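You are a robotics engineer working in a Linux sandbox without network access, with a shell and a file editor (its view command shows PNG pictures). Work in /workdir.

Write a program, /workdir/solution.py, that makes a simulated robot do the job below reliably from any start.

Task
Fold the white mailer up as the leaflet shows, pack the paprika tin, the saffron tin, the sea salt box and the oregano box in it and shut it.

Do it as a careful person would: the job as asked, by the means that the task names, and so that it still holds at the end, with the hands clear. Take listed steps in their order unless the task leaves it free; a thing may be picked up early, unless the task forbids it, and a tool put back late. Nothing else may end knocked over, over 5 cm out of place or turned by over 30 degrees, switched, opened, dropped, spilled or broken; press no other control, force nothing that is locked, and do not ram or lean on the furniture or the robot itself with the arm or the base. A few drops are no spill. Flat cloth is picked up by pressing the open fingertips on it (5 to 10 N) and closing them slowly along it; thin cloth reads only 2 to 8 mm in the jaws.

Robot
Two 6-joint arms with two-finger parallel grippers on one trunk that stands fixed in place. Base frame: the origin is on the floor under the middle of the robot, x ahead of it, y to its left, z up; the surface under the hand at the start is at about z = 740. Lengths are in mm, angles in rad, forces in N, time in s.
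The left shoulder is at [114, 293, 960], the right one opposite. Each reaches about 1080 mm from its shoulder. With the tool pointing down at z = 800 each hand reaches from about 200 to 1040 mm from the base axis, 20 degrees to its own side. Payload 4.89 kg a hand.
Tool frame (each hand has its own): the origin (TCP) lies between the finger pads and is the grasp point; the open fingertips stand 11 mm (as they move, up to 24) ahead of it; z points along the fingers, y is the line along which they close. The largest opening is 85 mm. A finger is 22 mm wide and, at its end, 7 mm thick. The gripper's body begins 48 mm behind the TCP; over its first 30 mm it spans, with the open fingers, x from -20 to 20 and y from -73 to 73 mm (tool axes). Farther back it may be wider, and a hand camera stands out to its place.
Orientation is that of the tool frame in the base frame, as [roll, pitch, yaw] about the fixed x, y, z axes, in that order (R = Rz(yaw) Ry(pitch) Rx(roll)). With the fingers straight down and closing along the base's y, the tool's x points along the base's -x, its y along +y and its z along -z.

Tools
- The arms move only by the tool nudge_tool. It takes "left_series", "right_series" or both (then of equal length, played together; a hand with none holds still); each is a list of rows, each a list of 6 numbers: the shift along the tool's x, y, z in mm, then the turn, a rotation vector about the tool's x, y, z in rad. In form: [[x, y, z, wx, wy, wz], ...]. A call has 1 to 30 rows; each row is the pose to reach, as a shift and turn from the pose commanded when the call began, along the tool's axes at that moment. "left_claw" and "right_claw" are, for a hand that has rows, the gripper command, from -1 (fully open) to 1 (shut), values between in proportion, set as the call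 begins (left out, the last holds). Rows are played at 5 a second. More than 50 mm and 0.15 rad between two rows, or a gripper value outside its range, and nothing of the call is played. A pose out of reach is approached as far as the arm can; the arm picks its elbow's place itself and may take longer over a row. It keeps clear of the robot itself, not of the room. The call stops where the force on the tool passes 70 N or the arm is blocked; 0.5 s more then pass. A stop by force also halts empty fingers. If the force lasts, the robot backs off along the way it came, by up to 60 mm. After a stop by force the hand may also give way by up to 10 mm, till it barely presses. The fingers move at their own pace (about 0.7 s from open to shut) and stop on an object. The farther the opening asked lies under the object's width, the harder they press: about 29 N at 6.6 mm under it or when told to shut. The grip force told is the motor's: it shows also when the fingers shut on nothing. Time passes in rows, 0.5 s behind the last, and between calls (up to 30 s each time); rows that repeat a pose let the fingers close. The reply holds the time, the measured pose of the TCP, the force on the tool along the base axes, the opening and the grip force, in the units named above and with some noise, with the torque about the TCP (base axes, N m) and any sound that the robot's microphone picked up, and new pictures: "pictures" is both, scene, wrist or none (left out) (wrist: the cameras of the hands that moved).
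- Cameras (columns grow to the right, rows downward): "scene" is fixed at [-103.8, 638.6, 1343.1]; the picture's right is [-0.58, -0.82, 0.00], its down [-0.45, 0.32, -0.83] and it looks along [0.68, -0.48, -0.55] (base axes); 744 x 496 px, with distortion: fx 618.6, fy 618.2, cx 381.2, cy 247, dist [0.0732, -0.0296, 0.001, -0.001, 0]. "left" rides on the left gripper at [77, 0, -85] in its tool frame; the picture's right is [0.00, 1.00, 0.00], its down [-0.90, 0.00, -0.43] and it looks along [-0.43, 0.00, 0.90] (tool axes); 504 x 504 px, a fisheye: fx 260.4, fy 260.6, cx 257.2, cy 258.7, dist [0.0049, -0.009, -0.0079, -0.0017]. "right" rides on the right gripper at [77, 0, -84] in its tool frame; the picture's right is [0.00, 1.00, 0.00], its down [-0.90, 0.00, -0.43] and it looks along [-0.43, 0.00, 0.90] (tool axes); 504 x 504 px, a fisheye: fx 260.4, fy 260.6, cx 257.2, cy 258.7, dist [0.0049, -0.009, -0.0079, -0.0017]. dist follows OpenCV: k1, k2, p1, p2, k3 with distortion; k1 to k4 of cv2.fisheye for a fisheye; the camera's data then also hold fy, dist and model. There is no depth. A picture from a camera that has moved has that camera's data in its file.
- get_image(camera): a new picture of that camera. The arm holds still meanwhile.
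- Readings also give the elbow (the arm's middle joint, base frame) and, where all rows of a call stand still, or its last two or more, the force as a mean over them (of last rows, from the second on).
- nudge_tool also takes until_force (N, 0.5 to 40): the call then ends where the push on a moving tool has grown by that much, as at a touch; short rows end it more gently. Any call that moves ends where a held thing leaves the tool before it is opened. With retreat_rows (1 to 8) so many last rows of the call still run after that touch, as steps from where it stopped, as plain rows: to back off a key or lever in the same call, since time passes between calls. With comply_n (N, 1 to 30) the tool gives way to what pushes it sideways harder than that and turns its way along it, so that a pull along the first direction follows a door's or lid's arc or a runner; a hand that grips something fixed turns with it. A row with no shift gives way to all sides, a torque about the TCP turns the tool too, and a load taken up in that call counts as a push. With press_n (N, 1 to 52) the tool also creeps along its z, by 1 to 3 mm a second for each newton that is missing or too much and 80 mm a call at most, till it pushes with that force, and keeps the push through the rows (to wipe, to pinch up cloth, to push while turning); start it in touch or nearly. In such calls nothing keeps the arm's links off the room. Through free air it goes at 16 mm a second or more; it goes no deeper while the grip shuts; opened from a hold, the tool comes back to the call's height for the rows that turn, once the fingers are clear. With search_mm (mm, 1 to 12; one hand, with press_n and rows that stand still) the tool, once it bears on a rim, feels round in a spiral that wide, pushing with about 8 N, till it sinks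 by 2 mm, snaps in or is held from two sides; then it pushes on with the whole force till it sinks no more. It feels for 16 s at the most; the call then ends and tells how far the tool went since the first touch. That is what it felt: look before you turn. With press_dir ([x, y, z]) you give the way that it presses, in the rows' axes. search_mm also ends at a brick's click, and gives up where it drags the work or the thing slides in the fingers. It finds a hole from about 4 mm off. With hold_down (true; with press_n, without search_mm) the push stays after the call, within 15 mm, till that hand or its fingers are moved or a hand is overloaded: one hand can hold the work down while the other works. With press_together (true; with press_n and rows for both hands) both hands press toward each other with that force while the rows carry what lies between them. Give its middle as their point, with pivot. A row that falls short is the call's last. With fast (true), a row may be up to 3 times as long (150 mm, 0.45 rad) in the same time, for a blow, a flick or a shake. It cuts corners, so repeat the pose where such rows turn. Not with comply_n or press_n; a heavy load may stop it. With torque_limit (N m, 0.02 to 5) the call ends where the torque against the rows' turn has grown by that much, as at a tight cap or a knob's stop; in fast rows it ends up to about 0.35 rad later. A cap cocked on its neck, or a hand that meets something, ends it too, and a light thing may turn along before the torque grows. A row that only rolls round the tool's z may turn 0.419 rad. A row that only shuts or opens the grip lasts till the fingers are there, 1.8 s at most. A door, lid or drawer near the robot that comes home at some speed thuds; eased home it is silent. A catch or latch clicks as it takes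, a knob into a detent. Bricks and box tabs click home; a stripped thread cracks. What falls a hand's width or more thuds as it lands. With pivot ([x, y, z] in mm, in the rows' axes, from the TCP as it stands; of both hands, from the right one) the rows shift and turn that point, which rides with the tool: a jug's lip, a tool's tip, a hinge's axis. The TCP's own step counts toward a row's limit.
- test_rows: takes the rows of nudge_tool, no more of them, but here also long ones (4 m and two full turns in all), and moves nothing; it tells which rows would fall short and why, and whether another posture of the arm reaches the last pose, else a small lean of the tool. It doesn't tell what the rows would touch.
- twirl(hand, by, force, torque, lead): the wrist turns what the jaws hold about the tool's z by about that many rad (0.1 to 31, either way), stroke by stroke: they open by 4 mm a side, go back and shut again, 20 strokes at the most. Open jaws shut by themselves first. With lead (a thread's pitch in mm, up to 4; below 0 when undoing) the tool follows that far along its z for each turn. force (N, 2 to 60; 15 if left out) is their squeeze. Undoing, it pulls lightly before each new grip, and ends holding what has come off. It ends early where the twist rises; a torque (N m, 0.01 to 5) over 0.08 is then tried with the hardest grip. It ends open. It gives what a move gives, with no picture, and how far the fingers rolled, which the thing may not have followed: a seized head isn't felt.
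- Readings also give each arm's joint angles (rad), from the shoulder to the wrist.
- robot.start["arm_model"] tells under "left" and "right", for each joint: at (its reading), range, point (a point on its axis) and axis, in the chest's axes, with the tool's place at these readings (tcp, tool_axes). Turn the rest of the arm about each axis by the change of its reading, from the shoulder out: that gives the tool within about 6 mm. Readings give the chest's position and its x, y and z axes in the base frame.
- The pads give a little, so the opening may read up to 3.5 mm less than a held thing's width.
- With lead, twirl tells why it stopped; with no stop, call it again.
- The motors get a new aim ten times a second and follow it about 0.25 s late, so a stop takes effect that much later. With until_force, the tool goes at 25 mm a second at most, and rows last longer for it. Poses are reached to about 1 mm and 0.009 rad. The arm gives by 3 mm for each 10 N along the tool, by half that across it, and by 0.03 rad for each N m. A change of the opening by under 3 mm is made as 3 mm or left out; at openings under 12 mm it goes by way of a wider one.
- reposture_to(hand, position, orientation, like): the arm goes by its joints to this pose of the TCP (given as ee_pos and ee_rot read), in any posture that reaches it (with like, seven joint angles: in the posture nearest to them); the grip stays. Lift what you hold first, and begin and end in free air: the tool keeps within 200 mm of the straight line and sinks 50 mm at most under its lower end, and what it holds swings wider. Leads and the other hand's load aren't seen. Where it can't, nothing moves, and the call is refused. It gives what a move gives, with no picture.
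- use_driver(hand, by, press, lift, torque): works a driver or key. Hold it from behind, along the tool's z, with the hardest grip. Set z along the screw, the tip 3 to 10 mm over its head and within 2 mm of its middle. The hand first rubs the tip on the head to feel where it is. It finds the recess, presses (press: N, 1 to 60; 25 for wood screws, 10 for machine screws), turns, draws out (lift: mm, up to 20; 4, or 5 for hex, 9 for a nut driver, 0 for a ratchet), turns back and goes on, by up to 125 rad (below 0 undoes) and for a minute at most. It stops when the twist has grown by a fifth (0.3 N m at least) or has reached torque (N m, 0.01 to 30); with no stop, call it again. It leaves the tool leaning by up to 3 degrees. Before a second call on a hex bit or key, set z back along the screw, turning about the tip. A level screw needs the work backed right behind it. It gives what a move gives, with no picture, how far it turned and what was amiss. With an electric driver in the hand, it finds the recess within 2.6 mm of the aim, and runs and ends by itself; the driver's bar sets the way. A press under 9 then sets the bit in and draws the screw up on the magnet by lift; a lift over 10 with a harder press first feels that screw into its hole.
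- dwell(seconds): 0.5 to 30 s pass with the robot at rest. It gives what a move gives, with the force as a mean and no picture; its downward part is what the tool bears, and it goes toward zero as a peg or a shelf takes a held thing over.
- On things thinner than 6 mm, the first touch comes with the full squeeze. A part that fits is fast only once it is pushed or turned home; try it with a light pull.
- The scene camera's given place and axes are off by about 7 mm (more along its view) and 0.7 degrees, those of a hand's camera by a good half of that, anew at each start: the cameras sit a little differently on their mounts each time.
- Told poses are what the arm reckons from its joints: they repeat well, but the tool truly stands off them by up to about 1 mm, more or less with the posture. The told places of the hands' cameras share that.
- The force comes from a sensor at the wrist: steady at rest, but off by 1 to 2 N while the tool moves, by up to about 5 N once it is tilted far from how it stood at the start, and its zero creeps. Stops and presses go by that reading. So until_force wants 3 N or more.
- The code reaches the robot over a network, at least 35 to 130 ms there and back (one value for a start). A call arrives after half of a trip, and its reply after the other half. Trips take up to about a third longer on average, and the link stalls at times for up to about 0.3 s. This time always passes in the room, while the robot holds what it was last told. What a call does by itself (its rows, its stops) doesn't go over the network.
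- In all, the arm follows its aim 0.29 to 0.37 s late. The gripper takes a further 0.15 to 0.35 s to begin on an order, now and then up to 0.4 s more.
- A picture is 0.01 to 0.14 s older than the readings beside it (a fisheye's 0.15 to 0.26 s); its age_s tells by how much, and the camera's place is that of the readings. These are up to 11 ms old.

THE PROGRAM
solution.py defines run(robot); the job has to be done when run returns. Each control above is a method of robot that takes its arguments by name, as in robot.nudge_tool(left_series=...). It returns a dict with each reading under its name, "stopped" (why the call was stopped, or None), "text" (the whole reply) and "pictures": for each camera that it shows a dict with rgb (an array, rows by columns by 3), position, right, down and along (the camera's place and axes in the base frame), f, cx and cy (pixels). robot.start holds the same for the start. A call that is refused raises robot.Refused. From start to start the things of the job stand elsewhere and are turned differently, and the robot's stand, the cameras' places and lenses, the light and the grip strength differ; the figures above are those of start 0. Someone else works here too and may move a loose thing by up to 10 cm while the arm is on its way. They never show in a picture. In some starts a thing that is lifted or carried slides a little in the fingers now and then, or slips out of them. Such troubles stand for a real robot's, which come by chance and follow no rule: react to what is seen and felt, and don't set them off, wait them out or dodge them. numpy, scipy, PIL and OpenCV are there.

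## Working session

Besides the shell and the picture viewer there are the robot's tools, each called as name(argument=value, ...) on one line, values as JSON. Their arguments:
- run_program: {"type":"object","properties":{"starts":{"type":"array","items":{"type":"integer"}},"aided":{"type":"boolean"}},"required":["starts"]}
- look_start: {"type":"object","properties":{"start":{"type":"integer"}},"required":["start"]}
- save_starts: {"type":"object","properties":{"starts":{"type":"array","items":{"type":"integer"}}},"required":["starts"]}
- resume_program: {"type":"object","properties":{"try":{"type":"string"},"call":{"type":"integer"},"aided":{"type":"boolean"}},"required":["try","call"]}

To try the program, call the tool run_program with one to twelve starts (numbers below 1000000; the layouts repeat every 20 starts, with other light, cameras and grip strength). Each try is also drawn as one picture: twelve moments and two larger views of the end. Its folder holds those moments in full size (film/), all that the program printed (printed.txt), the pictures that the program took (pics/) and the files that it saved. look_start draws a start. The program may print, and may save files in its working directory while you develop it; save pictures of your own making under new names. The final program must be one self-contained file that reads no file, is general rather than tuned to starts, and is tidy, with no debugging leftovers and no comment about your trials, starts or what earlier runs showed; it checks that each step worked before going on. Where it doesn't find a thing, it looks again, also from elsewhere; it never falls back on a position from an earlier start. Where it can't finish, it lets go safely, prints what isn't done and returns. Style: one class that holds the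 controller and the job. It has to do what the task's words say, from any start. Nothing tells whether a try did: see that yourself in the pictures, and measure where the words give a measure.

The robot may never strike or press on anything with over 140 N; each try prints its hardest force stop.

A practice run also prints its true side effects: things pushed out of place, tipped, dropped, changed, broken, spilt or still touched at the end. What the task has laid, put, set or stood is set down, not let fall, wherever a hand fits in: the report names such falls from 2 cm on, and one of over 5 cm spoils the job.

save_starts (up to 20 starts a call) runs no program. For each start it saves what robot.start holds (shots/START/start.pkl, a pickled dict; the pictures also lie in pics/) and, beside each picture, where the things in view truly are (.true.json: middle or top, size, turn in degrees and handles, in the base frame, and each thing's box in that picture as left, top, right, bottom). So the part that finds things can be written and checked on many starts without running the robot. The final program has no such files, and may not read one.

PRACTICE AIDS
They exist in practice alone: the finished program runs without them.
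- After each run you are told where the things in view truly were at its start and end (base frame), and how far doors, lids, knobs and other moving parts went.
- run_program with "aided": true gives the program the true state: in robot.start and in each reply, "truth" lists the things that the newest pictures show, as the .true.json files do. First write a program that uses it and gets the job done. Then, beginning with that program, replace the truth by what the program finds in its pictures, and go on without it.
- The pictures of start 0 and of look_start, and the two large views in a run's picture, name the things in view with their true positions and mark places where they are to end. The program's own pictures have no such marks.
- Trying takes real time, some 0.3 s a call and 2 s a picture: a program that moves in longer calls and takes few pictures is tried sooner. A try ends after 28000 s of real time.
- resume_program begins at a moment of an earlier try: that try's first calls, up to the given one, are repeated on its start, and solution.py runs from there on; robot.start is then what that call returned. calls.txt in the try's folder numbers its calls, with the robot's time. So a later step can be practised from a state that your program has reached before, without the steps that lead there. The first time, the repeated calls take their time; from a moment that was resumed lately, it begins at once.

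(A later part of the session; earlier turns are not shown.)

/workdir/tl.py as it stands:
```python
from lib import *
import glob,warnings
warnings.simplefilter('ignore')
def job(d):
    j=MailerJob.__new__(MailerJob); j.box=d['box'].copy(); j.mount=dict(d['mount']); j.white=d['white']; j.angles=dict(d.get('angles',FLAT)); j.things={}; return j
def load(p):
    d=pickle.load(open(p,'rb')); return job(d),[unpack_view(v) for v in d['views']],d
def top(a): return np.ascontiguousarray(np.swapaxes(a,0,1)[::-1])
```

```bash
cd /workdir; cat src/f_fold.py src/g_shut.py
```

```text
    # ------------------------------------------------------------------ folding the tray

    def prise(self, hand, pivot, out, length, preload, angle):
        """Presses a fingertip against the cut edge of a flat panel and lifts the edge by friction."""
        pivot, out = vec(*pivot, 0), vec(*out, 0)
        tool = down(np.degrees(np.arctan2(out[0], -out[1])))
        beside = pivot + out * (length + 17)
        self.move(hand, [(beside + UP * z, tool) for z in (110, 40, 5)], 0, rest=2)
        idle = self.force(hand)
        self.touch(hand, 9, force=3, step=0.7)
        start, lead = self.pose(hand)[0] - out * 6 + UP * 0.6, preload * 0.3
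        self.move(hand, [(start + out * 5, tool), (start - out * lead, tool)], step=3, rest=2)
        for _ in range(4):
            force = self.force(hand) - idle
            if -1.5 < force @ out - preload < 2.5 and force[2] < 3.5:
                break
            more = np.clip((preload - force @ out) * 0.35, -3, 3)
            lead += more
            self.shift(hand, -out * more + UP * max(0, force[2] - 0.5) * 0.2, step=2, rest=2)
        crept = (self.tip(hand) - start) @ out
        radius, hinge = length - lead - crept, start + out * (crept - length)
        rises = np.r_[1, 2.5, 4.5, 7, 10, np.arange(14, np.radians(angle) * length, 6)]
        self.move(hand, [(hinge + out * (radius * cos(a) + CARD / 2 * sin(a)) + UP * radius * sin(a), tool)
                         for a in np.r_[np.degrees(rises / length), angle]], rest=2)
        self.move(hand, (hinge + out * (length + 8) + UP * length * 0.6, tool), step=6)
        self.box = np.r_[to_table(self.box, out * crept)[:2], self.box[2]]

    def push_over(self, hand, pivot, out, length, angle, twice=False):
        """Gets a fingertip under a lifted panel and folds it well past upright, so that it springs back to standing."""
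        pivot, out = vec(*pivot, 0.5), vec(*out, 0)
        tool = down(np.degrees(np.arctan2(out[0], -out[1])))

        def at(a):
            if a > 90:
                return pivot + out * (11 + (length - 11) * cos(a) + CARD / 2 * sin(a)) + UP * ((length - 11) * sin(a) - CARD * cos(a)), tool
            radius = length - np.interp(a, (50, 85), (2, 0))
            return pivot + out * (11 + radius * cos(a) + CARD / 2 * sin(a)) + UP * max(0, radius * sin(a) - 11), tool

        beside = pivot + out * (length + 15)
        height = max(self.pose(hand)[0][2], 30)
        self.move(hand, [(beside + UP * height, tool), (beside + UP * 3, tool)] + [at(a) for a in steps(12, angle, 6)], 0,
                  rest=20 if twice else 2)
        if twice:
            self.move(hand, [at(a) for a in np.r_[steps(angle, 95, 6), steps(95, angle, 6)]], rest=20)
        way = [at(a) for a in steps(angle, 0.58 * angle - 15, 6)]
        self.move(hand, way + [(way[-1][0] + out * 8 + UP * 70, tool)])

    def stand_up(self, name, pivot, out, length, preload, angle, enough, twice=False):
        for _ in range(4):
            if self.angles[name] < 15:
                self.prise(RIGHT, pivot, out, length, preload, 50)
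            self.push_over(RIGHT, pivot, out, length, angle, twice)
            self.look([RIGHT], {name: 0.58 * angle}, {name: (0, 92)})
            if self.angles[name] > enough:
                return
        raise Trouble(f'a panel would not stand up: {name}')

    def fold_front(self):
        self.stand_by(RIGHT)
        self.hold(LEFT, (-5, 14, 6), down(0, -20, 20), 35)
        self.look([RIGHT])
        self.stand_up('front', (12, -51.5), (0, -1), 53.2, 13, 135, 66, twice=True)

    def crank_back(self):
        """Pinches the back wall's raised ear and turns the wall up by it."""
        ear = ('back ear', RIGHT)
        wall0, ear0 = self.angles['back'], self.angles[ear]
        tool = axes((-cos(40), -sin(40), 0), UP)

        def at(wall, back=0):
            swing = np.interp(wall, (20, 90, 135), (ear0, 0, -12)) if wall0 < 20 else np.interp(wall, (wall0, 135), (ear0, -12))
            return on_panel(ear, {'back': wall, ear: swing}, vec(106, 76, CARD / 2) - tool[:, 2] * back, tool)

        self.move(RIGHT, [at(wall0, 120), at(wall0, 50)], 22)
        self.move(RIGHT, at(wall0), step=12)
        self.grip(RIGHT, 0, rest=5)
        self.move(RIGHT, [at(a) for a in steps(wall0, 134, 6)], rest=20)
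        self.move(RIGHT, [at(a) for a in np.r_[steps(134, 95, 6), steps(95, 134, 6)]], rest=20)
        self.move(RIGHT, [at(a) for a in steps(134, 82, 6)])
        self.grip(RIGHT, 22)
        self.move(RIGHT, [at(82, 60), at(82, 130)])

    def fold_back(self):
        ear = ('back ear', RIGHT)
        for _ in range(3):
            if self.angles['back'] < 20 and self.angles[ear] < 50:
                self.stand_up(ear, (85, 72), (1, 0), 47.6, 6, 130, 50)
            self.release(LEFT)
            self.hold(LEFT, (-15, -28, 4), down(0, -10, 0), 30)
            self.look([RIGHT])
            self.crank_back()
            self.look([RIGHT], {'back': 73, 'lid': -29, ear: 8}, {'back': (0, 90), 'lid': (-50, 2), ear: (0, 72)})
            if self.angles['back'] > 60:
                return
        raise Trouble('the back wall would not stand up')

    def turn_ear(self, s, wall):
        """Pushes an ear in and far past square, so that it springs back to about square."""
        name, side, rest = (wall + ' ear', s), 1 if wall == 'back' else -1, self.angles[wall]

        def at(a, gap=0):
            tool = down(0, s * np.interp(a, (0, 150), (45, 25)), np.interp(a, (20, 110), (0, -18 * (side > 0))))
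            spot = s * np.interp(a, (0, 80, 152), (119, 111, 126)), side * np.interp(a, (0, 80), (71, 67)), 0
            point, panel = on_panel(name, {wall: np.interp(a, (0, 60), (rest, 86)), name: a}, spot)
            away = -panel[:, 2]
            return point + away * (gap + 11 * abs(away @ tool[:, 0]) + 7 * abs(away @ tool[:, 1])), tool

        point, tool = at(0, 14)
        self.move(s, [(point + offset, tool) for offset in ((s * 55, -side * 20, 110), (s * 45, 0, 60), (s * 25, 0, 0), (0, 0, 0))], 0)
        self.move(s, [at(a) for a in np.linspace(0, 152, 16)], rest=8)
        way = [at(a, 8) for a in range(142, 69, -10)]
        self.move(s, way + [(way[-1][0] + (s * 35, 0, 50), way[-1][1])])

    def fold_ears(self, s):
        walls = ['back', 'front']
        for _ in range(3):
            for wall in walls:
                self.turn_ear(s, wall)
            ears = [(wall + ' ear', s) for wall in walls]
            self.look([s], dict.fromkeys(ears, 79), dict.fromkeys(ears, (0, 100)))
            walls = [wall for wall in walls if self.angles[wall + ' ear', s] < 62]
            if not walls:
                return
        raise Trouble(f'the {NAME[s]} ears would not stay in')

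    @staticmethod
    def jaws(s, u, z, lean, width):
        """The pose of open jaws at a side wall that puts the outer finger's tip at (u, z)."""
        return vec(s * (u - width / 2 * cos(lean)), 0, z + width / 2 * sin(lean)), down(0, s * lean)

    def lift_side(self, s):
        """Lifts the end of a side strip, gets a finger under it and creases it so that it stays half up."""
        outer, top, inner = ('outer', s), ('top', s), ('inner', s)

        def at(a):
            return self.jaws(s, 88.3 + 97.5 * cos(a), CARD / 2 + 97.5 * sin(a), 50, 44)

        def end_height():
            return on_panel(inner, self.angles, (s * 199.6, 0, 0))[0][2]

        for _ in range(5):
            if end_height() < 7.5:
                self.prise(s, (s * 144.6, 0), (s, 0), 57.7, 8, 45)
                self.shift(s, (s * 10, 0, 60))
                self.look([s], {inner: 10, top: 3}, {inner: (0, 28)})
            if end_height() >= 7.5:
                self.move(s, [self.jaws(s, u, z, 50, 44) for u, z in ((230, 130), (222, 40), (212, 6.5))], 44)
                self.move(s, self.jaws(s, 186, 6.5, 50, 44), step=5)
                self.move(s, [at(a) for a in steps(0, 100, 6)], rest=8)
                self.move(s, [at(a) for a in steps(100, 55, 10)] + [self.jaws(s, 215, z, 50, 44) for z in (90, 150)])
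                self.look([s], {outer: 43}, {outer: (0, 60)})
                if self.angles[outer] > 30:
                    return
        raise Trouble(f'the {NAME[s]} side would not lift')

    def draw_walls(self):
        """Squeezes the left ears together, which pulls front and back wall upright, and holds the box down by them."""
        tool = down(-90)
        self.move(LEFT, [(vec(-110, 0, 140), tool), (vec(-90, 0, 90), tool), (vec(-90, 0, 63), tool)], 60, rest=2)
        self.touch(LEFT, 16, step=1)
        for width in (50, 40, 30):
            self.press(LEFT, 7, rest=3)
            self.move(LEFT, (vec(-90, 0, self.pose(LEFT)[0][2] - 3.5), tool), width, rest=3)
        self.press(LEFT, 16, hold_down=True)
        self.shift(LEFT, UP * 4.5, 37, rest=4)

    def roll_side(self, s):
        """Raises the outer wall against the ears, rolls the inner wall over them and squeezes its tab to the slot."""
        def at(a, width):
            radius = np.interp(a, (40, 90), (92, 87))
            return self.jaws(s, 91.3 + radius * cos(a) + width / 2, radius * sin(a) - 1.65 - width * 0.866, 60, width)

        point, tool = at(21, 28)
        self.move(s, [(point + offset, tool) for offset in ((s * 40, 0, 140), (s * 40, 0, 0), (0, 0, 0))], 28)
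        self.move(s, [at(a, 28) for a in steps(21, 60, 7)])
        self.move(s, [at(a, 44) for a in steps(60, 90, 7)], 44)
        self.move(s, [self.jaws(s, 90.3, 46, lean, 44) for lean in (60, 45)], step=6)
        for width in (36, 28):
            self.move(s, self.jaws(s, 90.3, 46, 45, width), width, rest=3)
        self.move(s, [self.jaws(s, 90.3, z, lean, 28) for z, lean in ((46, 30), (44, 15), (40, 5), (33, 0))], step=4)
        self.move(s, [self.jaws(s, 90.3, z, 0, 34) for z in (25, 6)], 34, step=4, rest=2)
        for _ in range(8):
            width = self.opening(s)
            if width < 11:
                break
            self.move(s, self.jaws(s, 90, 6, 0, max(9.5, width - 5)), max(0, width - 7), rest=3)
        self.grip(s, 14, rest=5)
        self.grip(s, 25)
        self.move(s, (vec(s * 85, 0, 72), down()), step=15)

    def seat_side(self, s):
        """Presses the wall's top down, which takes its tab home."""
        self.grip(s, 0, rest=3)
        self.move(s, (vec(s * 82, 0, 62), down()))
        self.touch(s, 12, step=1)
        self.press(s, 15)
        self.release(s, 60)
        self.look([s], {('outer', s): 90, ('top', s): 95, ('inner', s): 84, 'front': 90, 'back': 89.5,
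                        ('front ear', s): 89, ('back ear', s): 89})

    def hold_floor(self, hand, force=30):
        self.hold(hand, (hand * 35, -4, 6), down(hand * 90, hand * 18), force)

    def swap_holder(self, hand, force=30):
        self.release(-hand, 60)
        self.stand_by(-hand)
        self.hold_floor(hand, force)
        self.look([-hand])

    def fold_sides(self):
        self.release(LEFT)
        self.hold_floor(LEFT)
        self.fold_ears(RIGHT)
        self.lift_side(RIGHT)
        self.swap_holder(RIGHT)
        self.fold_ears(LEFT)
        self.lift_side(LEFT)

    def lock_sides(self):
        self.release(RIGHT, 60)
        self.stand_by(RIGHT)
        self.look([LEFT])
        self.draw_walls()
        self.look([RIGHT], {'front': 89, 'back': 89, ('outer', LEFT): 33})
        self.roll_side(RIGHT)
        self.seat_side(RIGHT)
        self.swap_holder(RIGHT, 25)
        self.roll_side(LEFT)
        self.release(RIGHT, 60)
        self.stand_by(RIGHT)
        self.seat_side(LEFT)
        self.loose = {'lid'}

    # ------------------------------------------------------------------ packing

    def pack(self, name):
        _, width, _, u, layer = THINGS[name]
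        level = CARD + 18.5 * layer
        for _ in range(6):
            hand = self.hand_for(name)
            self.stand_by(-hand)
            if self.free_grip(name, lengthwise=False) is None:
                self.park(name, patch(self.box, 140, 120))
            if not self.pick(hand, name, lengthwise=False):
                continue
            tip, tool = self.pose(hand)
            beside = vec(hand * 150, 0, tip[2])
            over = GRIP_HEIGHT + 69
            way = [(beside, down()), (vec(hand * 135, 0, over), down()), (vec(u, 0, over), down())]
            if self.carry(hand, way) and self.carry(hand, [(vec(u, 0, level + GRIP_HEIGHT + 12), down())], step=10):
                self.set_down(hand, name, width, 18)
                self.packed.append(name)
                self.move(hand, (vec(hand * 30, 0, 150), down()))
                self.look([hand])
                return
            self.let_go(hand, width + 6)
            self.shift(hand, UP * 120)
            self.find(name)
        raise Trouble(f'the {name} could not be packed')

    # ------------------------------------------------------------------ shutting

    def fold_wings(self):
        """Pinches both wings and turns them in, then squeezes each against the lid so that it stays square."""
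        lid = dict(self.angles)

        def tool(s, slant):
            return axes((-s * cos(slant), -sin(slant), 0), (0, 0, s))

        def pinch(s, a, back=0):
            return on_panel(('wing', s), {**lid, ('wing', s): a}, vec(s * 104, 166, CARD / 2) - tool(s, 80)[:, 2] * back, tool(s, 80))

        def astride(s, u, lift, v=160):
            return on_panel('lid', lid, (s * u, v, CARD / 2 + lift), tool(s, 55))

        def both(way, width=None, **options):
            self.play({s: way(s) for s in HANDS}, width, **options)

        both(lambda s: [(vec(s * 130, 50, 240), down(s * 90)), pinch(s, 0, 60)], 24)
        both(lambda s: pinch(s, 0), step=12)
        both(lambda s: pinch(s, 0), 0, rest=5)
        both(lambda s: [pinch(s, a) for a in steps(0, 105, 10)], rest=6)
        both(lambda s: [pinch(s, a) for a in steps(105, 58, 10)])
        both(lambda s: pinch(s, 58), 20, rest=4)
        both(lambda s: pinch(s, 58, 50), step=12)
        both(lambda s: [astride(s, 135, 7, 215), astride(s, 125, 7)], 30)
        both(lambda s: astride(s, 62, 7), step=6)
        for width, lift in ((20, 5), (7, 2)):
            both(lambda s: astride(s, 60, lift), width, rest=8)
        both(lambda s: astride(s, 60, 7), 34, rest=4)
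        both(lambda s: astride(s, 125, 7), step=8)
        both(lambda s: (vec(s * 170, 50, 230), down(s * 90, s * 20, 10)))
        wings = [('wing', s) for s in HANDS]
        self.look(HANDS, dict.fromkeys(wings, 93), dict.fromkeys(wings, (0, 110)))

    def fold_flap(self):
        """Pinches the tuck flap and creases it."""
        lid, tool = self.angles['lid'], axes((0, -1, 0), -UP)

        def at(a, back=0):
            return on_panel('flap', {**self.angles, 'lid': lid - a / 13.5, 'flap': a}, (-15, 224.2 + back, CARD / 2), tool)

        self.move(LEFT, [(vec(-60, 40, 270), down(-90)), at(0, 70)], 24)
        self.move(LEFT, at(0), step=12)
        self.grip(LEFT, 0, rest=5)
        self.move(LEFT, [at(a) for a in steps(0, 108, 10)], rest=4)
        self.move(LEFT, [at(a) for a in steps(108, 58, 10)])
        self.grip(LEFT, 22)
        self.move(LEFT, at(58, 55), step=12)
        self.look([LEFT], {'flap': 55}, {'flap': (0, 80)})

    @staticmethod
    def finger_on(name, angles, v, lean, width, side, gap=0):
        """The pose of jaws, open along v, whose front (side -1) or rear (side 1) finger bears on a panel's outside."""
        tool = down(-90, 0, lean)
        point, panel = on_panel(name, {'back': 90, **angles}, (0, v, 0))
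        away, out = -panel[:, 2], side * vec(0, cos(lean), -sin(lean))
        return point - out * width / 2 + away * (gap - min(0, 7 * out @ away, (14 * out - 8 * tool[:, 2]) @ away)), tool

    def by_flap(self, lid, gap=0):
        """The front finger on the flap draws the lid over."""
        flap = np.interp(lid, (-30, 0, 14, 34), (55, 62, 69, 85))
        return self.finger_on('flap', {'lid': lid, 'flap': flap}, 232, np.interp(lid, (-30, 0, 34), (30, 22, 2)), 44, -1, gap)

    def by_corner(self, lid, width=36, reach=27):
        """One finger drives the lid while the other keeps the flap bent enough to pass behind the front wall."""
        flap = np.interp(lid, (34, 45, 55, 62, 70), (85, 98, 110, 112, 108))
        along_lid, along_flap = vec(sin(lid), -cos(lid)), vec(-sin(lid + flap), cos(lid + flap))
        front = reach + CARD / 2 * sin(flap / 2) / cos(flap / 2)
        foot = along_lid @ along_flap * front
        span = along_lid * (foot + np.sqrt(foot ** 2 - front ** 2 + width ** 2)) - along_flap * front
        return self.finger_on('flap', {'lid': lid, 'flap': flap}, 204.2 + reach, -np.degrees(np.arctan2(span[1], span[0])), width, -1)

    def tuck(self):
        point, tool = self.by_flap(-30, 15)
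        self.move(LEFT, [(vec(-40, 20, 260), down(-90)), (point + (0, -10, 55), tool), (point, tool)], 44)
        self.move(LEFT, [self.by_flap(a) for a in steps(-35, 14, 6)], step=12)
        self.release(RIGHT)
        self.move(RIGHT, self.aim((0, 0, 40), 340, 80, 55))
        self.move(LEFT, [self.by_flap(a) for a in steps(14, 34, 5)], step=8, rest=2)
        self.angles.update(lid=31, flap=83)
        self.measure([self.snap(s) for s in HANDS])
        tool = down(90, 15, 35)
        self.move(RIGHT, [(vec(150, 70, 160), down(90, 25, 10))] + [(vec(*p), tool) for p in ((60, 100, 110), (0, 80, 50), (0, 61, 40))])
        self.move(LEFT, self.by_corner(34), 36, rest=3)
        self.move(LEFT, [self.by_corner(a) for a in steps(34, 69, 4)], step=5)
        self.move(LEFT, [self.finger_on('lid', {'lid': a}, 168.6, lean, 36, 1)
                         for a, lean in ((71, -20), (73, -5), (76, 0), (80, 0), (85, 5), (90, 5))], step=3)
        self.press(LEFT, 8, rest=10)
        self.release(LEFT, 80)
        self.move(RIGHT, [(vec(0, 85, 55), tool), (vec(60, 100, 130), tool)])
        self.look(HANDS, {'lid': 90, 'flap': 89}, {'lid': (20, 92)})

    def shut(self):
        self.fold_wings()
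        self.hold(RIGHT, (76, -22, 61), down(90, 30), 30)
        self.look([LEFT])
        self.fold_flap()
        self.tuck()
```

```bash
cd /workdir; cat src/c_see.py src/d_survey.py
```

```text
    # ------------------------------------------------------------------ cameras

    def snap(self, hand):
        """A picture from a hand's camera, with what is needed to measure in it."""
        picture = self.robot.get_image(camera=NAME[hand])['pictures'][NAME[hand]]
        rgb = np.asarray(picture['rgb'], np.float32)
        view = {
            'hand': hand, 'rgb': rgb, 'light': cv2.GaussianBlur(rgb[..., 2], (0, 0), 0.6),
            'position': self.from_base(picture['position'], True),
            'axes': np.column_stack([self.from_base(picture[k]) for k in ('right', 'down', 'along')]),
            'f': vec(picture['f'], picture.get('fy', picture['f'])), 'centre': vec(picture['cx'], picture['cy']),
            'dist': vec(*picture.get('dist', [0] * 4)),
        }
        view['clear'] = self.clear_pixels(view)
        return view

    def camera(self, view):
        mount = self.mount[view['hand']]
        return view['position'] + view['axes'] @ mount[3:], view['axes'] @ Rotation.from_rotvec(mount[:3]).as_matrix()

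    def project(self, view, points):
        position, rot = self.camera(view)
        local = (points - position) @ rot
        radius = np.hypot(local[..., 0], local[..., 1]) + 1e-9
        angle = np.arctan2(radius, local[..., 2])
        scale = angle * np.polyval(np.r_[view['dist'][::-1], 1], np.minimum(angle, 1.2) ** 2) / radius
        return view['centre'] + view['f'] * local[..., :2] * scale[..., None]

    def clear_pixels(self, view):
        """Marks the pixels inside the lens's circle that no gripper covers. Grippers are taken as sets of balls."""
        rows, columns = view['light'].shape
        clear = np.zeros((rows, columns), np.uint8)
        cv2.circle(clear, (columns // 2, rows // 2), rows // 2 - 10, 1, -1)
        position = self.camera(view)[0]
        for hand in HANDS:
            tcp, tool = self.measured(hand)
            w = self.opening(hand) / 2
            balls = [(0, 0, 90, 36)]
            for s in HANDS:
                balls += [(0, s * (w + 6), back, 15) for back in (5, 17, 29)]
                balls += [(0, s * (w + 15), 47, 22), (0, s * (w / 2 + 42), 70, 22), (0, s * 55, 92, 24)]
            if hand != view['hand']:
                balls += [(75, 0, 118, 40)] + [(0, 0, back, 58) for back in range(130, 320, 30)]
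            for x, y, back, radius in balls:
                middle = tcp + tool @ (x, y, finger_reach(2 * w) - back)
                size = view['f'][0] * np.arcsin(min(1, radius / np.linalg.norm(middle - position)))
                cv2.circle(clear, tuple(int(k) for k in self.project(view, middle)), int(size * 1.05) + 3, 0, -1)
        return clear

    @staticmethod
    def sample(image, pixels):
        return map_coordinates(image, [pixels[..., 1], pixels[..., 0]], order=1)

    def from_above(self, view, grid, height):
        """The picture laid on a level grid, and where it is clear."""
        pixels = self.project(view, np.dstack([grid, np.full(grid.shape[:2], height)])).astype(np.float32)
        return cv2.remap(view['rgb'], pixels, None, cv2.INTER_LINEAR), cv2.remap(view['clear'], pixels, None, cv2.INTER_NEAREST) > 0

    @staticmethod
    def aim(target, distance, bearing, slant):
        """The pose from which a hand's camera sees the target beside the fingers. Bearing 0 is from the front."""
        tool = turn(UP, bearing) @ down(0, 0, 8 - slant)
        camera = vec(*target) + distance * turn(UP, bearing) @ vec(0, -sin(slant), cos(slant))
        return camera + tool @ (-77, 0, 109), tool

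    # ------------------------------------------------------------------ measuring the mailer

    @staticmethod
    def first_hit(placed, origin, rays):
        """For each ray: the number of the panel whose white face it meets first, or -1 for a cut edge or nothing."""
        nearest, seen = np.full(len(rays), np.inf), np.full(len(rays), -1)
        for number, ((rot, shift), (normals, offsets)) in enumerate(zip(placed.values(), PLANES)):
            rate = rays @ rot @ normals.T + 1e-12
            reach = (offsets - normals @ ((origin - shift) @ rot)) / rate
            entries = np.where(rate < 0, reach, -np.inf)
            entry = entries.max(1)
            hit = (entry > 0) & (entry < np.where(rate > 0, reach, np.inf).min(1)) & (entry < nearest)
            nearest[hit] = entry[hit]
            seen[hit] = np.where(entries.argmax(1)[hit] < 2, number, -1)
        return seen

    def rims(self, view, box, angles):
        """Points where this view should show white board against a cut edge or the table.

        Gives their panels' numbers, their places in the flat blank, their pixels and the way to the dark side.
        """
        placed = fold(angles)
        origin = from_table(box, self.camera(view)[0])
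        upper_face = np.array([(origin - shift) @ rot[:, 2] > CARD / 2 for rot, shift in placed.values()])
        numbers, flat = RIM_PANEL, RIM_POINT + np.outer(upper_face[RIM_PANEL], UP * CARD)
        points = place_rims(angles, numbers, flat)
        along = place_rims(angles, numbers, flat + RIM_ALONG) - points
        rays = unit(points - origin)
        across = unit(np.cross(rays, along)) / view['f'][0]
        near, far, near_back, far_back = (self.first_hit(placed, origin, rays + k * across) for k in (0.5, 1.5, -0.5, -1.5))
        outward = (near < 0) & (far < 0) & (near_back == numbers) & (far_back == numbers)
        inward = (near == numbers) & (far == numbers) & (near_back < 0) & (far_back < 0)
        pixels = self.project(view, to_table(box, points))
        tangent = unit(self.project(view, to_table(box, points + along * 0.1)) - pixels)
        normal = tangent[:, ::-1] * (1, -1)
        beside = self.project(view, to_table(box, origin + (rays + across) * 100)) - pixels
        normal *= (np.sign((normal * beside).sum(1)) * np.where(outward, 1, -1))[:, None]
        keep = (outward | inward) & (self.sample(view['clear'], pixels) > 0)
        return numbers[keep], flat[keep], pixels[keep], normal[keep]

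    def find_edges(self, view, pixels, normal, reach):
        """The best step from light to dark along each normal: its offset in pixels, and whether there is one."""
        offsets = np.arange(-reach - 0.75, reach + 0.8, 0.25)
        light = self.sample(view['light'], pixels[:, None] + normal[:, None] * offsets[:, None])
        fall = (light[:, :-6] - light[:, 6:]) / self.white[view['hand']][2]
        offsets = offsets[3:-3]
        peaks = np.zeros_like(fall)
        peaks[:, 1:-1] = fall[:, 1:-1] * ((fall[:, 1:-1] >= fall[:, :-2]) & (fall[:, 1:-1] >= fall[:, 2:]))
        best = (peaks * (1 - 0.5 * (offsets / reach) ** 2)).argmax(1)
        return offsets[best], peaks[np.arange(len(best)), best] > 0.06

    def fit(self, views, free=(), reaches=(8, 5, 3, 2), calibrate=False):
        """Fits the box pose, the free creases and, if asked, the cameras' mounts to the edges in the views."""
        free = list(free)
        start = np.r_[self.box, [self.angles[n] for n in free]]
        spread = np.r_[10, 10, 5, [10] * len(free)]
        if calibrate:
            start = np.r_[start, np.zeros(12)]
            spread = np.r_[spread, [0.006, 0.006, 0.006, 3, 3, 3] * 2]

        def adopt(x):
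            x = start + x * spread
            self.box = x[:3]
            self.angles.update(zip(free, x[3:]))
            if calibrate:
                self.mount = {LEFT: x[-12:-6], RIGHT: x[-6:]}

        def misses(x):
            adopt(x)
            result = [x]
            for view, numbers, flat, target, normal in matches:
                points = to_table(self.box, place_rims(self.angles, numbers, flat))
                result.append(((self.project(view, points) - target) * normal).sum(1))
            return np.concatenate(result)

        x = np.zeros(len(start))
        if calibrate:
            x[-12:] = np.r_[self.mount[LEFT], self.mount[RIGHT]] / spread[-12:]
        for reach in reaches:
            matches = []
            for view in views:
                numbers, flat, pixels, normal = self.rims(view, self.box, self.angles)
                offset, found = self.find_edges(view, pixels, normal, reach)
                target = pixels + normal * offset[:, None]
                matches.append((view, numbers[found], flat[found], target[found], normal[found]))
            x = least_squares(misses, x, loss='cauchy', f_scale=reach / 3, max_nfev=15, xtol=1e-4).x
            adopt(x)

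    def support(self, views, angles, slack=1.0):
        """For each panel: how many of its rim points lie on an edge in the views, and how many should."""
        hits, totals = np.zeros(len(PANELS)), np.zeros(len(PANELS))
        for view in views:
            numbers, _, pixels, normal = self.rims(view, self.box, angles)
            offset, found = self.find_edges(view, pixels, normal, slack + 1)
            np.add.at(hits, numbers, found & (abs(offset) <= slack))
            np.add.at(totals, numbers, 1)
        return hits, totals

    def agreement(self, views):
        hits, totals = self.support(views, self.angles)
        return hits.sum() / max(totals.sum(), 60)

    def scan(self, views, name, low, high):
        """Sets a crease to the angle that the views bear out best."""
        def merit(angle):
            hits, totals = self.support(views, {**self.angles, name: angle}, 2.0)
            return hits.sum() - 0.5 * totals.sum()
        self.angles[name] = max(np.r_[self.angles[name], np.arange(low, high + 1, 4.0)], key=merit)

    def search_box(self, views, radius, swing):
        """Moves the box pose to where its rims have the most contrast, for a mailer that has been pushed."""
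        shifts = np.arange(-radius, radius + 1, 5.0)
        shifts = np.stack(np.meshgrid(shifts, shifts, [0.0]), -1).reshape(-1, 1, 3)
        spins = np.arange(-swing, swing + 1, 4.0)
        contrast = np.zeros((len(spins), len(shifts)))
        for view in views:
            numbers, flat, _, normal = (x[::3] for x in self.rims(view, self.box, self.angles))
            light = np.minimum(view['light'] / self.white[view['hand']][2], 0.7)
            for i, spin in enumerate(spins):
                pixels = self.project(view, to_table(self.box + UP * spin, place_rims(self.angles, numbers, flat)) + shifts)
                step = self.sample(light, pixels - 3.5 * normal) - self.sample(light, pixels + 3.5 * normal)
                contrast[i] += (step * self.sample(view['clear'], pixels)).sum(1)
        i, k = np.unravel_index(contrast.argmax(), contrast.shape)
        self.box = self.box + shifts[k, 0] + UP * spins[i]

    def measure(self, views, scans=None):
        """Measures the mailer; tells whether it was seen. Scans (crease: range) name creases that may be anywhere."""
        box, angles, results = self.box, self.angles, []
        for radius, swing in ((0, 0), (30, 12), (110, 32)):
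            self.box, self.angles = box.copy(), dict(angles)
            if radius:
                self.search_box(views, radius, swing)
            if scans:
                self.fit(views, reaches=(6, 3))
                for name, (low, high) in scans.items():
                    self.scan(views, name, low, high)
            self.fit(views, [name for name in PANELS if name in self.loose])
            results.append((self.agreement(views), self.box, self.angles))
            if results[-1][0] > 0.75:
                break
        quality, self.box, self.angles = max(results, key=lambda result: result[0])
        if quality < 0.5:
            self.box, self.angles = box, angles
        return quality >= 0.5

    def look(self, hands, expect=None, scans=None):
        """Takes the hands to where they see the whole mailer, and measures it; from elsewhere too, if that fails."""
        self.angles.update(expect or {})
        self.loose.update(expect or {})
        for distance, bearing, slant in ((300, 65, 40), (380, 45, 35), (380, 90, 45)):
            self.play({s: self.aim((0, 0, 20), distance, s * bearing, slant) for s in hands}, 0, rest=3)
            views = [self.snap(s) for s in HANDS]
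            if self.measure(views, scans):
                return views
        raise Trouble('the mailer was lost from sight')

    def stand_by(self, hand):
        """Takes a hand out of the other one's way, with its camera on the mailer."""
        self.move(hand, self.aim((0, 0, 20), 420, hand * 75, 48), 0, rest=2)

    def find_flat_blank(self, views):
        """Matches the flat blank's outline, at every turn, against the views laid on the table."""
        layers = []
        for view in views:
            rgb, clear = self.from_above(view, MAP, CARD)
            layers.append(np.where(clear, np.clip(rgb[..., 2] / np.percentile(rgb[clear, 2], 97) * 4 - 2.2, -1, 1), np.nan))
        seen = ~np.isnan(layers).all(0)
        white = np.zeros(seen.shape, np.float32)
        white[seen] = np.nanmedian(np.array(layers)[:, seen], 0)
        half, best = 72, (0.0, None)
        white = cv2.copyMakeBorder(white, *[half] * 4, cv2.BORDER_CONSTANT, value=0)
        for spin in range(-180, 180, 3):
            shape = self.blank_mask(vec(0, 0, spin), -half * MAP_STEP, (2 * half + 1,) * 2)
            ring = cv2.dilate(shape, np.ones((11, 11))) - shape
            score = cv2.matchTemplate(white, (shape / shape.sum() - ring / ring.sum()).astype(np.float32), cv2.TM_CCORR) / 2
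            if score.max() > best[0]:
                best = score.max(), vec(*MAP[np.unravel_index(score.argmax(), score.shape)], spin)
        return best[1] if best[0] > 0.45 else None

    @staticmethod
    def blank_mask(box, corner=MAP[0, 0], shape=MAP.shape[:2]):
        mask = np.zeros(shape, np.uint8)
        for _, _, _, outline in PANELS.values():
            cells = (to_table(box, np.c_[outline, np.zeros(len(outline))])[:, :2] - corner) / MAP_STEP
            cv2.fillConvexPoly(mask, np.round(cells[:, ::-1] * 16).astype(np.int32), 1, shift=4)
        return mask

    # ------------------------------------------------------------------ survey

    def overview(self, u, v, lean):
        """Both cameras' views of the table from high above."""
        self.play({s: (vec(s * u, v, 300), down(0, 0, lean)) for s in HANDS}, 0, frame=TABLE, rest=3)
        return [self.snap(s) for s in HANDS]

    def survey(self):
        """Finds the blank, and calibrates the cameras on its outline."""
        views = self.overview(260, 640, -25) + self.overview(260, 480, 0)
        box = self.find_flat_blank(views)
        for place in ((120, 600, 0), (420, 600, 0)):
            if box is None:
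                views += self.overview(*place)
                box = self.find_flat_blank(views)
        if box is None:
            raise Trouble('the blank was not found')
        self.box = box
        middle = to_table(box, BALANCE)
        for distance, bearing, slant, aside in ((330, 15, 25, 130), (340, 50, 38, 20), (270, 95, 15, 130), (330, 90, 45, 0)):
            self.play({s: self.aim(middle + (s * aside, 0, 0), distance, s * bearing, slant) for s in HANDS}, frame=TABLE, rest=3)
            views += [self.snap(s) for s in HANDS]
        for s in HANDS:
            shots = [self.from_above(view, MAP, CARD) for view in views if view['hand'] == s]
            self.white[s] = np.median(np.vstack([rgb[clear & (self.blank_mask(box) > 0)] for rgb, clear in shots]), 0)
        self.fit(views, reaches=(12, 8, 5, 3, 2), calibrate=True)
        if self.agreement(views) < 0.75:
            raise Trouble('the cameras could not be calibrated on the blank')
        self.map_table(views)
        self.things = self.spot(views)
        return views

    def map_table(self, views):
        """Maps the table top by its wood's colour, and the leaflet as the large white thing on it."""
        layers = []
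        for view in views:
            rgb, clear = self.from_above(view, MAP, 0)
            position = self.camera(view)[0]
            clear &= np.linalg.norm(MAP - position[:2], axis=-1) < 2 * position[2]
            layers.append(np.ma.masked_array(rgb / self.white[view['hand']], ~np.dstack([clear] * 3)))
        usual, darkest = np.ma.median(np.ma.stack(layers), 0).filled(0), np.ma.stack(layers).min(0).filled(0)
        to_blank = distance_to(self.blank_mask(self.box) > 0)
        redness = (usual[..., 0] - usual[..., 1]) / (usual[..., 0] + usual[..., 1] + 1e-6)
        beside = (to_blank > 10) & (to_blank < 50)
        wood = (abs(redness / np.median(redness[beside]) - 1.1) < 0.45) & (usual[..., 0] > 0.55 * np.median(usual[beside, 0]))
        wood = cv2.morphologyEx(wood.astype(np.uint8), cv2.MORPH_OPEN, np.ones((3, 3)))
        wide = np.vstack([hull for hull in blobs(wood) if cv2.contourArea(hull) > 1000])
        table = cv2.fillConvexPoly(np.zeros_like(wood), cv2.convexHull(wide), 1) > 0
        self.on_table = distance_to(~np.pad(table[1:-1, 1:-1], 1))
        white = table & (darkest[..., 2] > 0.45) & (to_blank > 6)
        leaflet = np.zeros_like(wood)
        for hull in blobs(cv2.morphologyEx(white.astype(np.uint8), cv2.MORPH_CLOSE, np.ones((3, 3)))):
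            if cv2.contourArea(hull) > 400:
                cv2.fillConvexPoly(leaflet, hull, 1)
        self.to_leaflet = distance_to(leaflet > 0)

    # ------------------------------------------------------------------ the four things

    def colours(self, view, grid, height):
        """For each thing, where the view shows its colour. Glare adds white, which these differences leave out."""
        rgb, clear = self.from_above(view, grid, height)
        r, g, b = np.moveaxis(rgb / self.white[view['hand']], -1, 0)
        masks = {
            'paprika tin': (r - g) - 2 * abs(g - b) > 0.1 + 0.12 * g,
            'saffron tin': (g - b - 0.8 * abs(r - g) > 0.1) & (r > g),
            'sea salt box': (b - g > 0.06) & (g - r > 0.02) & (b - r > 0.25 * b),
            'oregano box': np.minimum(g - r, g - b) > 0.03 + 0.04 * g,
        }
        return {name: mask & clear for name, mask in masks.items()}

    def spot(self, views, around=None, level=0.0):
        """The things that lie at this level: their footprints are what their outlines at top and bottom share."""
        if around is None:
            step, corner, shape = 2.0, MAP[0, 0], np.array(MAP.shape[:2]) * 2
        else:
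            step, corner, shape = 1.0, around[:2] - 150, (300, 300)
        grid = corner + step * np.moveaxis(np.indices(shape), 0, -1)
        joiner = cv2.getStructuringElement(cv2.MORPH_ELLIPSE, (int(9 / step) | 1,) * 2)
        best = {}
        for view in views:
            bottom, top = self.colours(view, grid, level), self.colours(view, grid, level + 18)
            for name, (length, width, *_) in THINGS.items():
                shared = np.ones(shape, bool)
                for mask in (bottom[name], top[name]):
                    filled = np.zeros(shape, np.uint8)
                    for hull in blobs(cv2.morphologyEx(mask.astype(np.uint8), cv2.MORPH_CLOSE, joiner))[:4]:
                        cv2.fillConvexPoly(filled, hull, 1)
                    shared &= filled > 0
                for hull in blobs(shared)[:4]:
                    a, b, c, _ = cv2.boxPoints(cv2.minAreaRect(hull))[:, ::-1] * step + corner
                    short, long = sorted((b - a, c - b), key=np.linalg.norm)
                    misfit = np.hypot(np.linalg.norm(long) - length, np.linalg.norm(short) - width)
                    misfit += np.linalg.norm(self.camera(view)[0][:2] - (a + c) / 2) / 80
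                    if misfit < best.get(name, (14,))[0] and self.on_table[cell((a + c) / 2)] > 0:
                        best[name] = misfit, np.r_[(a + c) / 2, wrap(np.degrees(np.arctan2(-long[0], long[1])), 180)]
        return {name: place for name, (_, place) in best.items()}
```

```bash
cd /workdir; cat src/e_things.py src/z_dev.py; cat blob.py; cat v/exp.py; ls runs | tail -8
```

```text
    def find(self, name):
        """Looks over the whole table for a thing that is not where it was last seen."""
        for place in ((260, 540, 0), (400, 440, 0), (260, 680, -10), (110, 480, 0)):
            found = self.spot(self.overview(*place))
            self.things.update({k: v for k, v in found.items() if k not in self.packed})
            if name in found:
                return
        raise Trouble(f'the {name} was not found')

    def hand_for(self, name):
        return RIGHT if self.things[name][0] > self.box[0] else LEFT

    def free_grip(self, name, lengthwise=True):
        """A spin, the side between the fingers and an opening that leave the neighbours alone, or None."""
        place = self.things[name]
        length, width = THINGS[name][:2]
        for spin, side in ((place[2], width), (wrap(place[2] + 90, 180), length))[:1 + lengthwise]:
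            for room in (18, 9):
                if not any(overlap((*place[:2], spin), (side + room + 32, 27), other, THINGS[k][1::-1])
                           for k, other in self.things.items() if k != name and k not in self.packed):
                    return spin, side, side + room
        return None

    def pick(self, hand, name, lengthwise=True):
        """Looks at a thing from just above it, takes it and lifts it clear of the others. Tells whether it holds it."""
        for _ in range(4):
            place, grip = self.things[name], self.free_grip(name, lengthwise)
            if grip is None:
                return False
            spin, side, opening = grip
            tip, tool = self.pose(hand, TABLE)
            way = [(vec(*place[:2], 62), down(spin))]
            if np.linalg.norm(tip[:2] - place[:2]) > 40:
                way.insert(0, (vec(*place[:2], max(tip[2] - 60, 120)), down(spin)))
            self.move(hand, way, 75, frame=TABLE, rest=3)
            seen = self.spot([self.snap(hand)], place).get(name)
            if seen is None:
                self.move(hand, (vec(*place[:2], 230), down(spin)), frame=TABLE)
                self.find(name)
                return False
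            self.things[name] = seen
            if np.linalg.norm(seen[:2] - place[:2]) < 10 and abs(wrap(seen[2] - place[2], 180)) < 12:
                break
        else:
            return False
        tool = down(spin + wrap(seen[2] - place[2], 180))
        self.move(hand, (vec(*seen[:2], 45), tool), opening, frame=TABLE, rest=3)
        if not self.move(hand, (vec(*seen[:2], GRIP_HEIGHT), tool), frame=TABLE, step=5, until_force=10):
            self.grip(hand, side - 8, rest=5)
            if abs(self.opening(hand) - side + 1.5) < 4 and self.carry(hand, [(vec(*seen[:2], GRIP_HEIGHT + 25), tool)], TABLE, 8):
                return True
        self.let_go(hand, opening)
        return False

    def carry(self, hand, way, frame=None, step=22):
        """Tells whether the thing is still in the fingers at the end of the way."""
        before = self.opening(hand)
        return not self.move(hand, way, frame=frame, step=step, carrying=True) and self.opening(hand) > before - 3

    def set_down(self, hand, name, side, depth):
        """Lowers the thing till it rests, and lets go of it."""
        self.shift(hand, -UP * depth, step=2.5, until_force=4, carrying=True)
        self.let_go(hand, side + 6)

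    def let_go(self, hand, opening):
        self.grip(hand, opening)
        tip, tool = self.pose(hand)
        self.move(hand, (vec(*tip[:2], max(tip[2], 75)), tool), step=15)

    def park(self, name, keep_out):
        """Sets a thing down at the nearest free place outside the mapped area."""
        hand = self.hand_for(name)
        self.stand_by(-hand)
        if not self.pick(hand, name):
            return
        free = (distance_to(keep_out) > 48) & (self.on_table > 60) & (self.to_leaflet > 90)
        free &= (hand * MAP[..., 0] > 100) & (abs(MAP[..., 0]) < 540) & (MAP[..., 1] > 300) & (MAP[..., 1] < 800)
        for other, place in self.things.items():
            if other != name and other not in self.packed:
                free &= np.linalg.norm(MAP - place[:2], axis=-1) > 105
        here = self.things[name][:2]
        goal = MAP[free][np.linalg.norm(MAP[free] - here, axis=-1).argmin()] if free.any() else here
        side = self.width[hand] + 8
        spin = 0 if side == THINGS[name][1] else hand * 90
        if self.carry(hand, [(vec(*goal, GRIP_HEIGHT + z), down(spin)) for z in (25, 10)], TABLE):
            self.things[name] = vec(*goal, 0)
            self.set_down(hand, name, side, 16)
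        else:
            self.let_go(hand, side + 6)
            self.find(name)

    # ------------------------------------------------------------------ making room

    def clearance(self, box):
        """How far the flat blank at this pose is from the leaflet."""
        return self.to_leaflet[cell(to_table(box, RIM_POINT))].min()

    def work_place(self):
        """Square before the robot, clear of the leaflet, with table under the fingers at the front wall's edge."""
        def merit(v):
            box = vec(0, v, 0)
            return min(self.clearance(box), self.on_table[cell(to_table(box, (0, -105, 0)))], 26) - abs(v - 520) / 100
        return vec(0, max(np.arange(340, 700, MAP_STEP), key=merit), 0)

    def plan_slide(self, goal):
        """Poses that lead the blank to the goal, drawn back from the leaflet where it would swing into it."""
        start, end = to_table(self.box, BALANCE), to_table(goal, BALANCE)
        count = int(max(np.linalg.norm(end - start) / 15, abs(self.box[2]) / 5)) + 2
        path = []
        for k in np.linspace(0, 1, count + 1)[1:]:
            spin = self.box[2] * (1 - k)
            box = np.r_[(start + (end - start) * k - turn(UP, spin) @ BALANCE)[:2], spin]
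            while self.clearance(box) < min(18, self.clearance(goal)):
                box[1] -= 2
            path.append(box)
        return [self.box] + path

    def slide(self, path):
        """Presses a fingertip of each hand on the blank and carries it along the path."""
        middle = (path[0][2] + path[-1][2]) / 2
        back = turn(UP, -middle)

        def at(s, box, z):
            return to_table(box, BALANCE + back @ (s * 75, 0, z)), turn(UP, box[2]) @ back @ down(s * 60, s * 12)

        for z in (120, 14):
            self.play({s: at(s, path[0], z) for s in HANDS}, 0, frame=TABLE)
        depth = {}
        for s in HANDS:
            self.touch(s, 16)
            depth[s] = self.pose(s)[0][2] - 1.5
        self.play({s: [at(s, box, depth[s]) for box in path] for s in HANDS}, frame=TABLE, step=8, rest=2)
        self.play({s: at(s, path[-1], 50) for s in HANDS}, frame=TABLE, step=10)
        self.box = path[-1]

    def work_area(self, path):
        """The part of the table that the blank sweeps on this path, and that the hands need for folding at its end."""
        swept = np.any([self.blank_mask(box) for box in path], 0)
        final = distance_to(self.blank_mask(path[-1]) > 0) < 40
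        return (distance_to(swept) < 16) | final | patch(path[-1], 305, 50)

    def make_room(self):
        """Moves the things out of the way and slides the blank to the work place."""
        goal = self.work_place()
        for _ in range(12):
            for name in THINGS:
                if name not in self.things:
                    self.find(name)
            miss = abs(self.box - goal)
            placed = miss[0] < 20 and miss[1] < 6 and miss[2] < 3
            path = [self.box] if placed else self.plan_slide(goal)
            area = self.work_area(path)
            in_the_way = [name for name, place in self.things.items()
                          if (patch(place, THINGS[name][1] / 2, THINGS[name][0] / 2) & area).any()]
            for name in sorted(in_the_way, key=lambda name: -abs(self.things[name][0])):
                self.park(name, area)
            if not in_the_way:
                if placed:
                    return
                strokes = int(abs(self.box[2]) / 76) + 1
                self.slide(path[:(len(path) - 1) // strokes + 1])
            views = self.overview(250, self.box[1] + 70, 0)
            self.things.update(self.spot(views))
            if not self.measure(views):
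                self.look(HANDS)
        raise Trouble('the blank could not be brought to a clear place')


import pickle, time, traceback
SH={'left inner wall':('inner',-1),'left wall top':('top',-1),'left outer wall':('outer',-1),'right inner wall':('inner',1),'right wall top':('top',1),'right outer wall':('outer',1),'front wall':'front','back wall':'back','lid':'lid','tuck flap':'flap','left front ear':('front ear',-1),'right front ear':('front ear',1),'left back ear':('back ear',-1),'right back ear':('back ear',1),'left lid wing':('wing',-1),'right lid wing':('wing',1)}
def short(n): return {'front':'F','back':'B','lid':'lid','flap':'T','floor':'fl'}[n] if isinstance(n,str) else 'LR'[n[1]>0]+{'inner':'i','top':'t','outer':'o','front ear':'Fe','back ear':'Be','wing':'w'}[n[0]]
class Spy:
    def __init__(s,robot): s.r=robot; s.start=robot.start; s.Refused=robot.Refused; s.T={}; s.n=0; s.fresh={}; s.note(robot.start)
    def note(s,rep):
        t=rep.get('truth')
        if t:
            for x in (t['things'] if isinstance(t,dict) else t): s.T[x['name']]=x; s.fresh[x['name']]=x
        return rep
    def __getattr__(s,k):
        def f(**kw):
            s.n+=1
            if k=='nudge_tool': s.fresh={}
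            return s.note(getattr(s.r,k)(**kw))
        return f
    def angles(s): return {SH[n[13:]]:x['now'] for n,x in s.fresh.items() if n[13:] in SH}
    def box(s):
        b=s.fresh.get('white mailer')
        if not b: return None
        A=[(0,0)];Q=[b['centre'][:2]]; ang=s.angles(); pl=fold(ang)
        for n,k in SH.items():
            if k not in ang: continue
            par,p,_,_=PANELS[k]; p=vec(*p,1.35)
            if k[0][-3:]=='ear': p[1]=78.4*(1 if k[0][0]=='b' else -1)
            if k[0]=='wing': p[1]=152
            q=par
            while q in ang: q=PANELS[q][0]
            if q!='floor': continue
            A.append((pl[par][0]@p+pl[par][1])[:2]); Q.append(s.fresh['white mailer '+n]['pivot'][:2])
        A=np.array(A,float);Q=np.array(Q,float); Q=np.c_[-Q[:,1],Q[:,0]]; a=A-A.mean(0); c=Q-Q.mean(0); y0=b['yaw']+90
        H=a.T@c+1e4*np.array([[cos(y0),sin(y0)],[0,0]]); y=np.degrees(np.arctan2(H[0,1]-H[1,0],H[0,0]+H[1,1]))
        return np.r_[Q.mean(0)-turn(UP,y)[:2,:2]@A.mean(0),y]
def pack_view(v): return {k:(x.astype(np.uint8) if k=='rgb' else x) for k,x in v.items() if k!='light'}
def unpack_view(v):
    v=dict(v); v['rgb']=v['rgb'].astype(np.float32); v['light']=cv2.GaussianBlur(v['rgb'][...,2],(0,0),.6); return v
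import os
class DevJob(MailerJob):
    trace=(); peek=()
    def __init__(s,robot):
        super().__init__(Spy(robot)); s.k=0; s.t0=time.time(); s.last=''
    STATE=('mount','white','box','angles','loose','things','packed','on_table','to_leaflet','width','tcp','tool')
    def state(s): return pickle.loads(pickle.dumps({k:getattr(s,k) for k in s.STATE}))
    def mark(s,tag):
        print(f'== {tag} call {s.robot.n} t={s.reply["time_s"]:.0f} real={time.time()-s.t0:.0f}'); pickle.dump(dict(s.state(),n=s.robot.n),open(f'state_{tag}.pkl','wb'))
    def restore(s,blob):
        import zlib,base64
        d=pickle.loads(zlib.decompress(base64.b64decode(blob))); s.robot.n=d.pop('n'); s.__dict__.update(d); return s
    def who(s): return '/'.join(f.name for f in traceback.extract_stack()[:-2] if f.name in MailerJob.__dict__ and f.name not in('look','move','measure','work'))[-28:]
    def measure(s,views,scans=None):
        st=s.state(); ok=super().measure(views,scans); A=s.robot.angles(); b=s.robot.box(); s.k+=1
        pickle.dump(dict(st,on_table=None,to_leaflet=None,views=[pack_view(v) for v in views],scans=scans,A=A,tb=b,who=s.who()),open(f'm{s.robot.n:03d}.pkl','wb'))
        o=f'{s.robot.n} {s.who()} q={s.agreement(views):.2f} box={s.box[0]:.0f},{s.box[1]:.0f},{s.box[2]:.0f}'
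        if b is not None and max(abs(s.box-b)*[1,1,2])>1.2: o+=' ERR'+str(np.round(s.box-b,1))
        new={}
        for n in PANELS:
            if n in s.loose or n in A and abs(A[n]-s.angles[n])>3:
                new[n]=round(s.angles[n]); bad=n in A and abs(A[n]-s.angles[n])>3
                if bad or abs(new[n]-getattr(s,'old',{}).get(n,0))>2: o+=f' {short(n)}={new[n]}'+(f'({A[n]:.0f})' if bad else '')
        s.old=new; print(o); return ok
    def pick(s,hand,name,*a,**k):
        r=super().pick(hand,name,*a,**k); print(s.robot.n,s.who(),'pick',name,r,np.round(s.things[name]),round(s.opening(hand),1)); return r
    def play(s,ways,*a,**k):
        r=super().play(ways,*a,**k); stop=s.reply['stopped']
        if stop and 'as much as was asked' not in stop: print(s.robot.n,s.who(),'STOP',stop[:100])
        for l in s.reply['text'].split('\n'):
            if l.startswith('heard') or 'short' in l: print(s.robot.n,s.who(),l[:150])
        if any(w in s.who() for w in s.trace):
            if s.peek: s.robot.get_image(camera=NAME[list(ways)[0]])
            print('  ',s.robot.n,s.who()[-14:],*[f"{NAME[h][0]} {','.join(f'{x:.1f}' for x in s.tip(h))} F {','.join(f'{x:.1f}' for x in s.force(h))} w{s.opening(h):.0f}" for h in ways],*[f'{short(n)}={v:.0f}' for n,v in s.robot.angles().items() if short(n) in s.peek])
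        for h in ways:
            e=np.linalg.norm(s.measured(h)[0]-s.tcp[h]); f=s.force(h)
            if e>6 or np.linalg.norm(f)>(40 if 'press_n' in k else 22): print(s.robot.n,s.who(),'OFF',NAME[h],round(e,1),np.round(s.tip(h)),np.round(f))
        return r
    def stages(s,first=None,last=None):
        S=[('survey',s.survey),('room',s.make_room),('front',s.fold_front),('back',s.fold_back),('sides',s.fold_sides),('lock',s.lock_sides),('pack',lambda:[s.pack(n) for n in THINGS]),('shut',s.shut)]
        N=[n for n,_ in S]
        try:
            for n,f in S[N.index(first or N[0]):N.index(last or N[-1])+1]:
                r=f(); s.mark(n)
                if n=='survey': pickle.dump(dict(views=[pack_view(v) for v in r],T=s.robot.T,box=s.box,mount=s.mount,white=s.white),open('survey.pkl','wb'))
        except Exception as e:
            print('FAILED',s.robot.n,traceback.format_exc()[-500:] if not isinstance(e,Trouble) else e)
            for c in ('scene','left','right'): s.robot.get_image(camera=c)
            print({short(k):round(v) for k,v in s.robot.angles().items()})
"""blob.py run file  -> prints BLOB=... for a resume at that state (measure dumps are re-measured)"""
import sys,zlib,base64
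from tl import *
run,f=sys.argv[1:3]; run=glob.glob(f'runs/{run}*')[0]; d=pickle.load(open(f'{run}/{f}.pkl','rb'))
if 'views' in d:
    j=MailerJob.__new__(MailerJob); j.__dict__.update(d); j.measure([unpack_view(v) for v in d['views']],d['scans'])
    d={k:getattr(j,k) for k in DevJob.STATE}; d['n']=int(f[1:])
print("BLOB=%r"%base64.b64encode(zlib.compress(pickle.dumps(d))).decode()); print('call',d['n'],file=sys.stderr)
def trial(j,h,N,rises,wait=0,pivot=(12,-51.5),out=(0,-1),length=53.2,extra=0,pk='front',spin=0,lean=0):
    hand=RIGHT; pivot,out=vec(*pivot,0),vec(*out,0); tool=turn((-out[1],out[0],0),lean)@down(np.degrees(np.arctan2(out[0],-out[1]))+spin); half=7 if spin else 11
    j.robot.get_image(camera='right'); j.box=j.robot.box()
    beside=pivot+out*(length+half+6)
    j.move(hand,[(beside+UP*z,tool) for z in (20,5)],0,rest=2); idle=j.force(hand)
    j.touch(hand,9,force=3,step=.7); z0=j.pose(hand)[0][2]
    start,lead=j.pose(hand)[0]-out*6+UP*h,N*.3
    j.move(hand,[(start+out*5,tool),(start-out*lead,tool)],step=3,rest=2)
    for _ in range(3):
        f=j.force(hand)-idle
        if -1.5<f@out-N<2.5: break
        more=np.clip((N-f@out)*.35,-3,3); lead+=more; j.shift(hand,-out*more,step=2,rest=2)
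    o=f'h={h} N={N} z0={z0:.1f} z={j.tip(hand)[2]:.1f} F={f@out:.1f},{f[2]:.1f} lead={lead:.1f}'
    crept=(j.tip(hand)-start)@out; radius,hinge=length-lead-crept,start+out*(crept-length)
    for R in rises:
        j.move(hand,[(hinge+out*((radius-extra*min(1,a/10))*cos(a)+CARD/2*sin(a))+UP*radius*sin(a),tool) for a in np.degrees(np.array(R)/length)],rest=2)
        f=j.force(hand)-idle; j.robot.get_image(camera='right'); a=j.robot.angles().get(pk,np.nan); t=j.tip(hand)
        o+=f' | {R[-1]}: z={t[2]:.1f} a={a:.1f} slip={t[2]-z0-length*sin(a):.1f} N={f@out*cos(a)+f[2]*sin(a):.1f} T={f@out*sin(a)-f[2]*cos(a):.1f}'
        if f@out<2: break
    print(o); j.shift(hand,out*14+UP*3,step=6); return a
038_start13
039_start13
040_start1
040_start18
040_start3
041_start0
042_start0
043_start0
```

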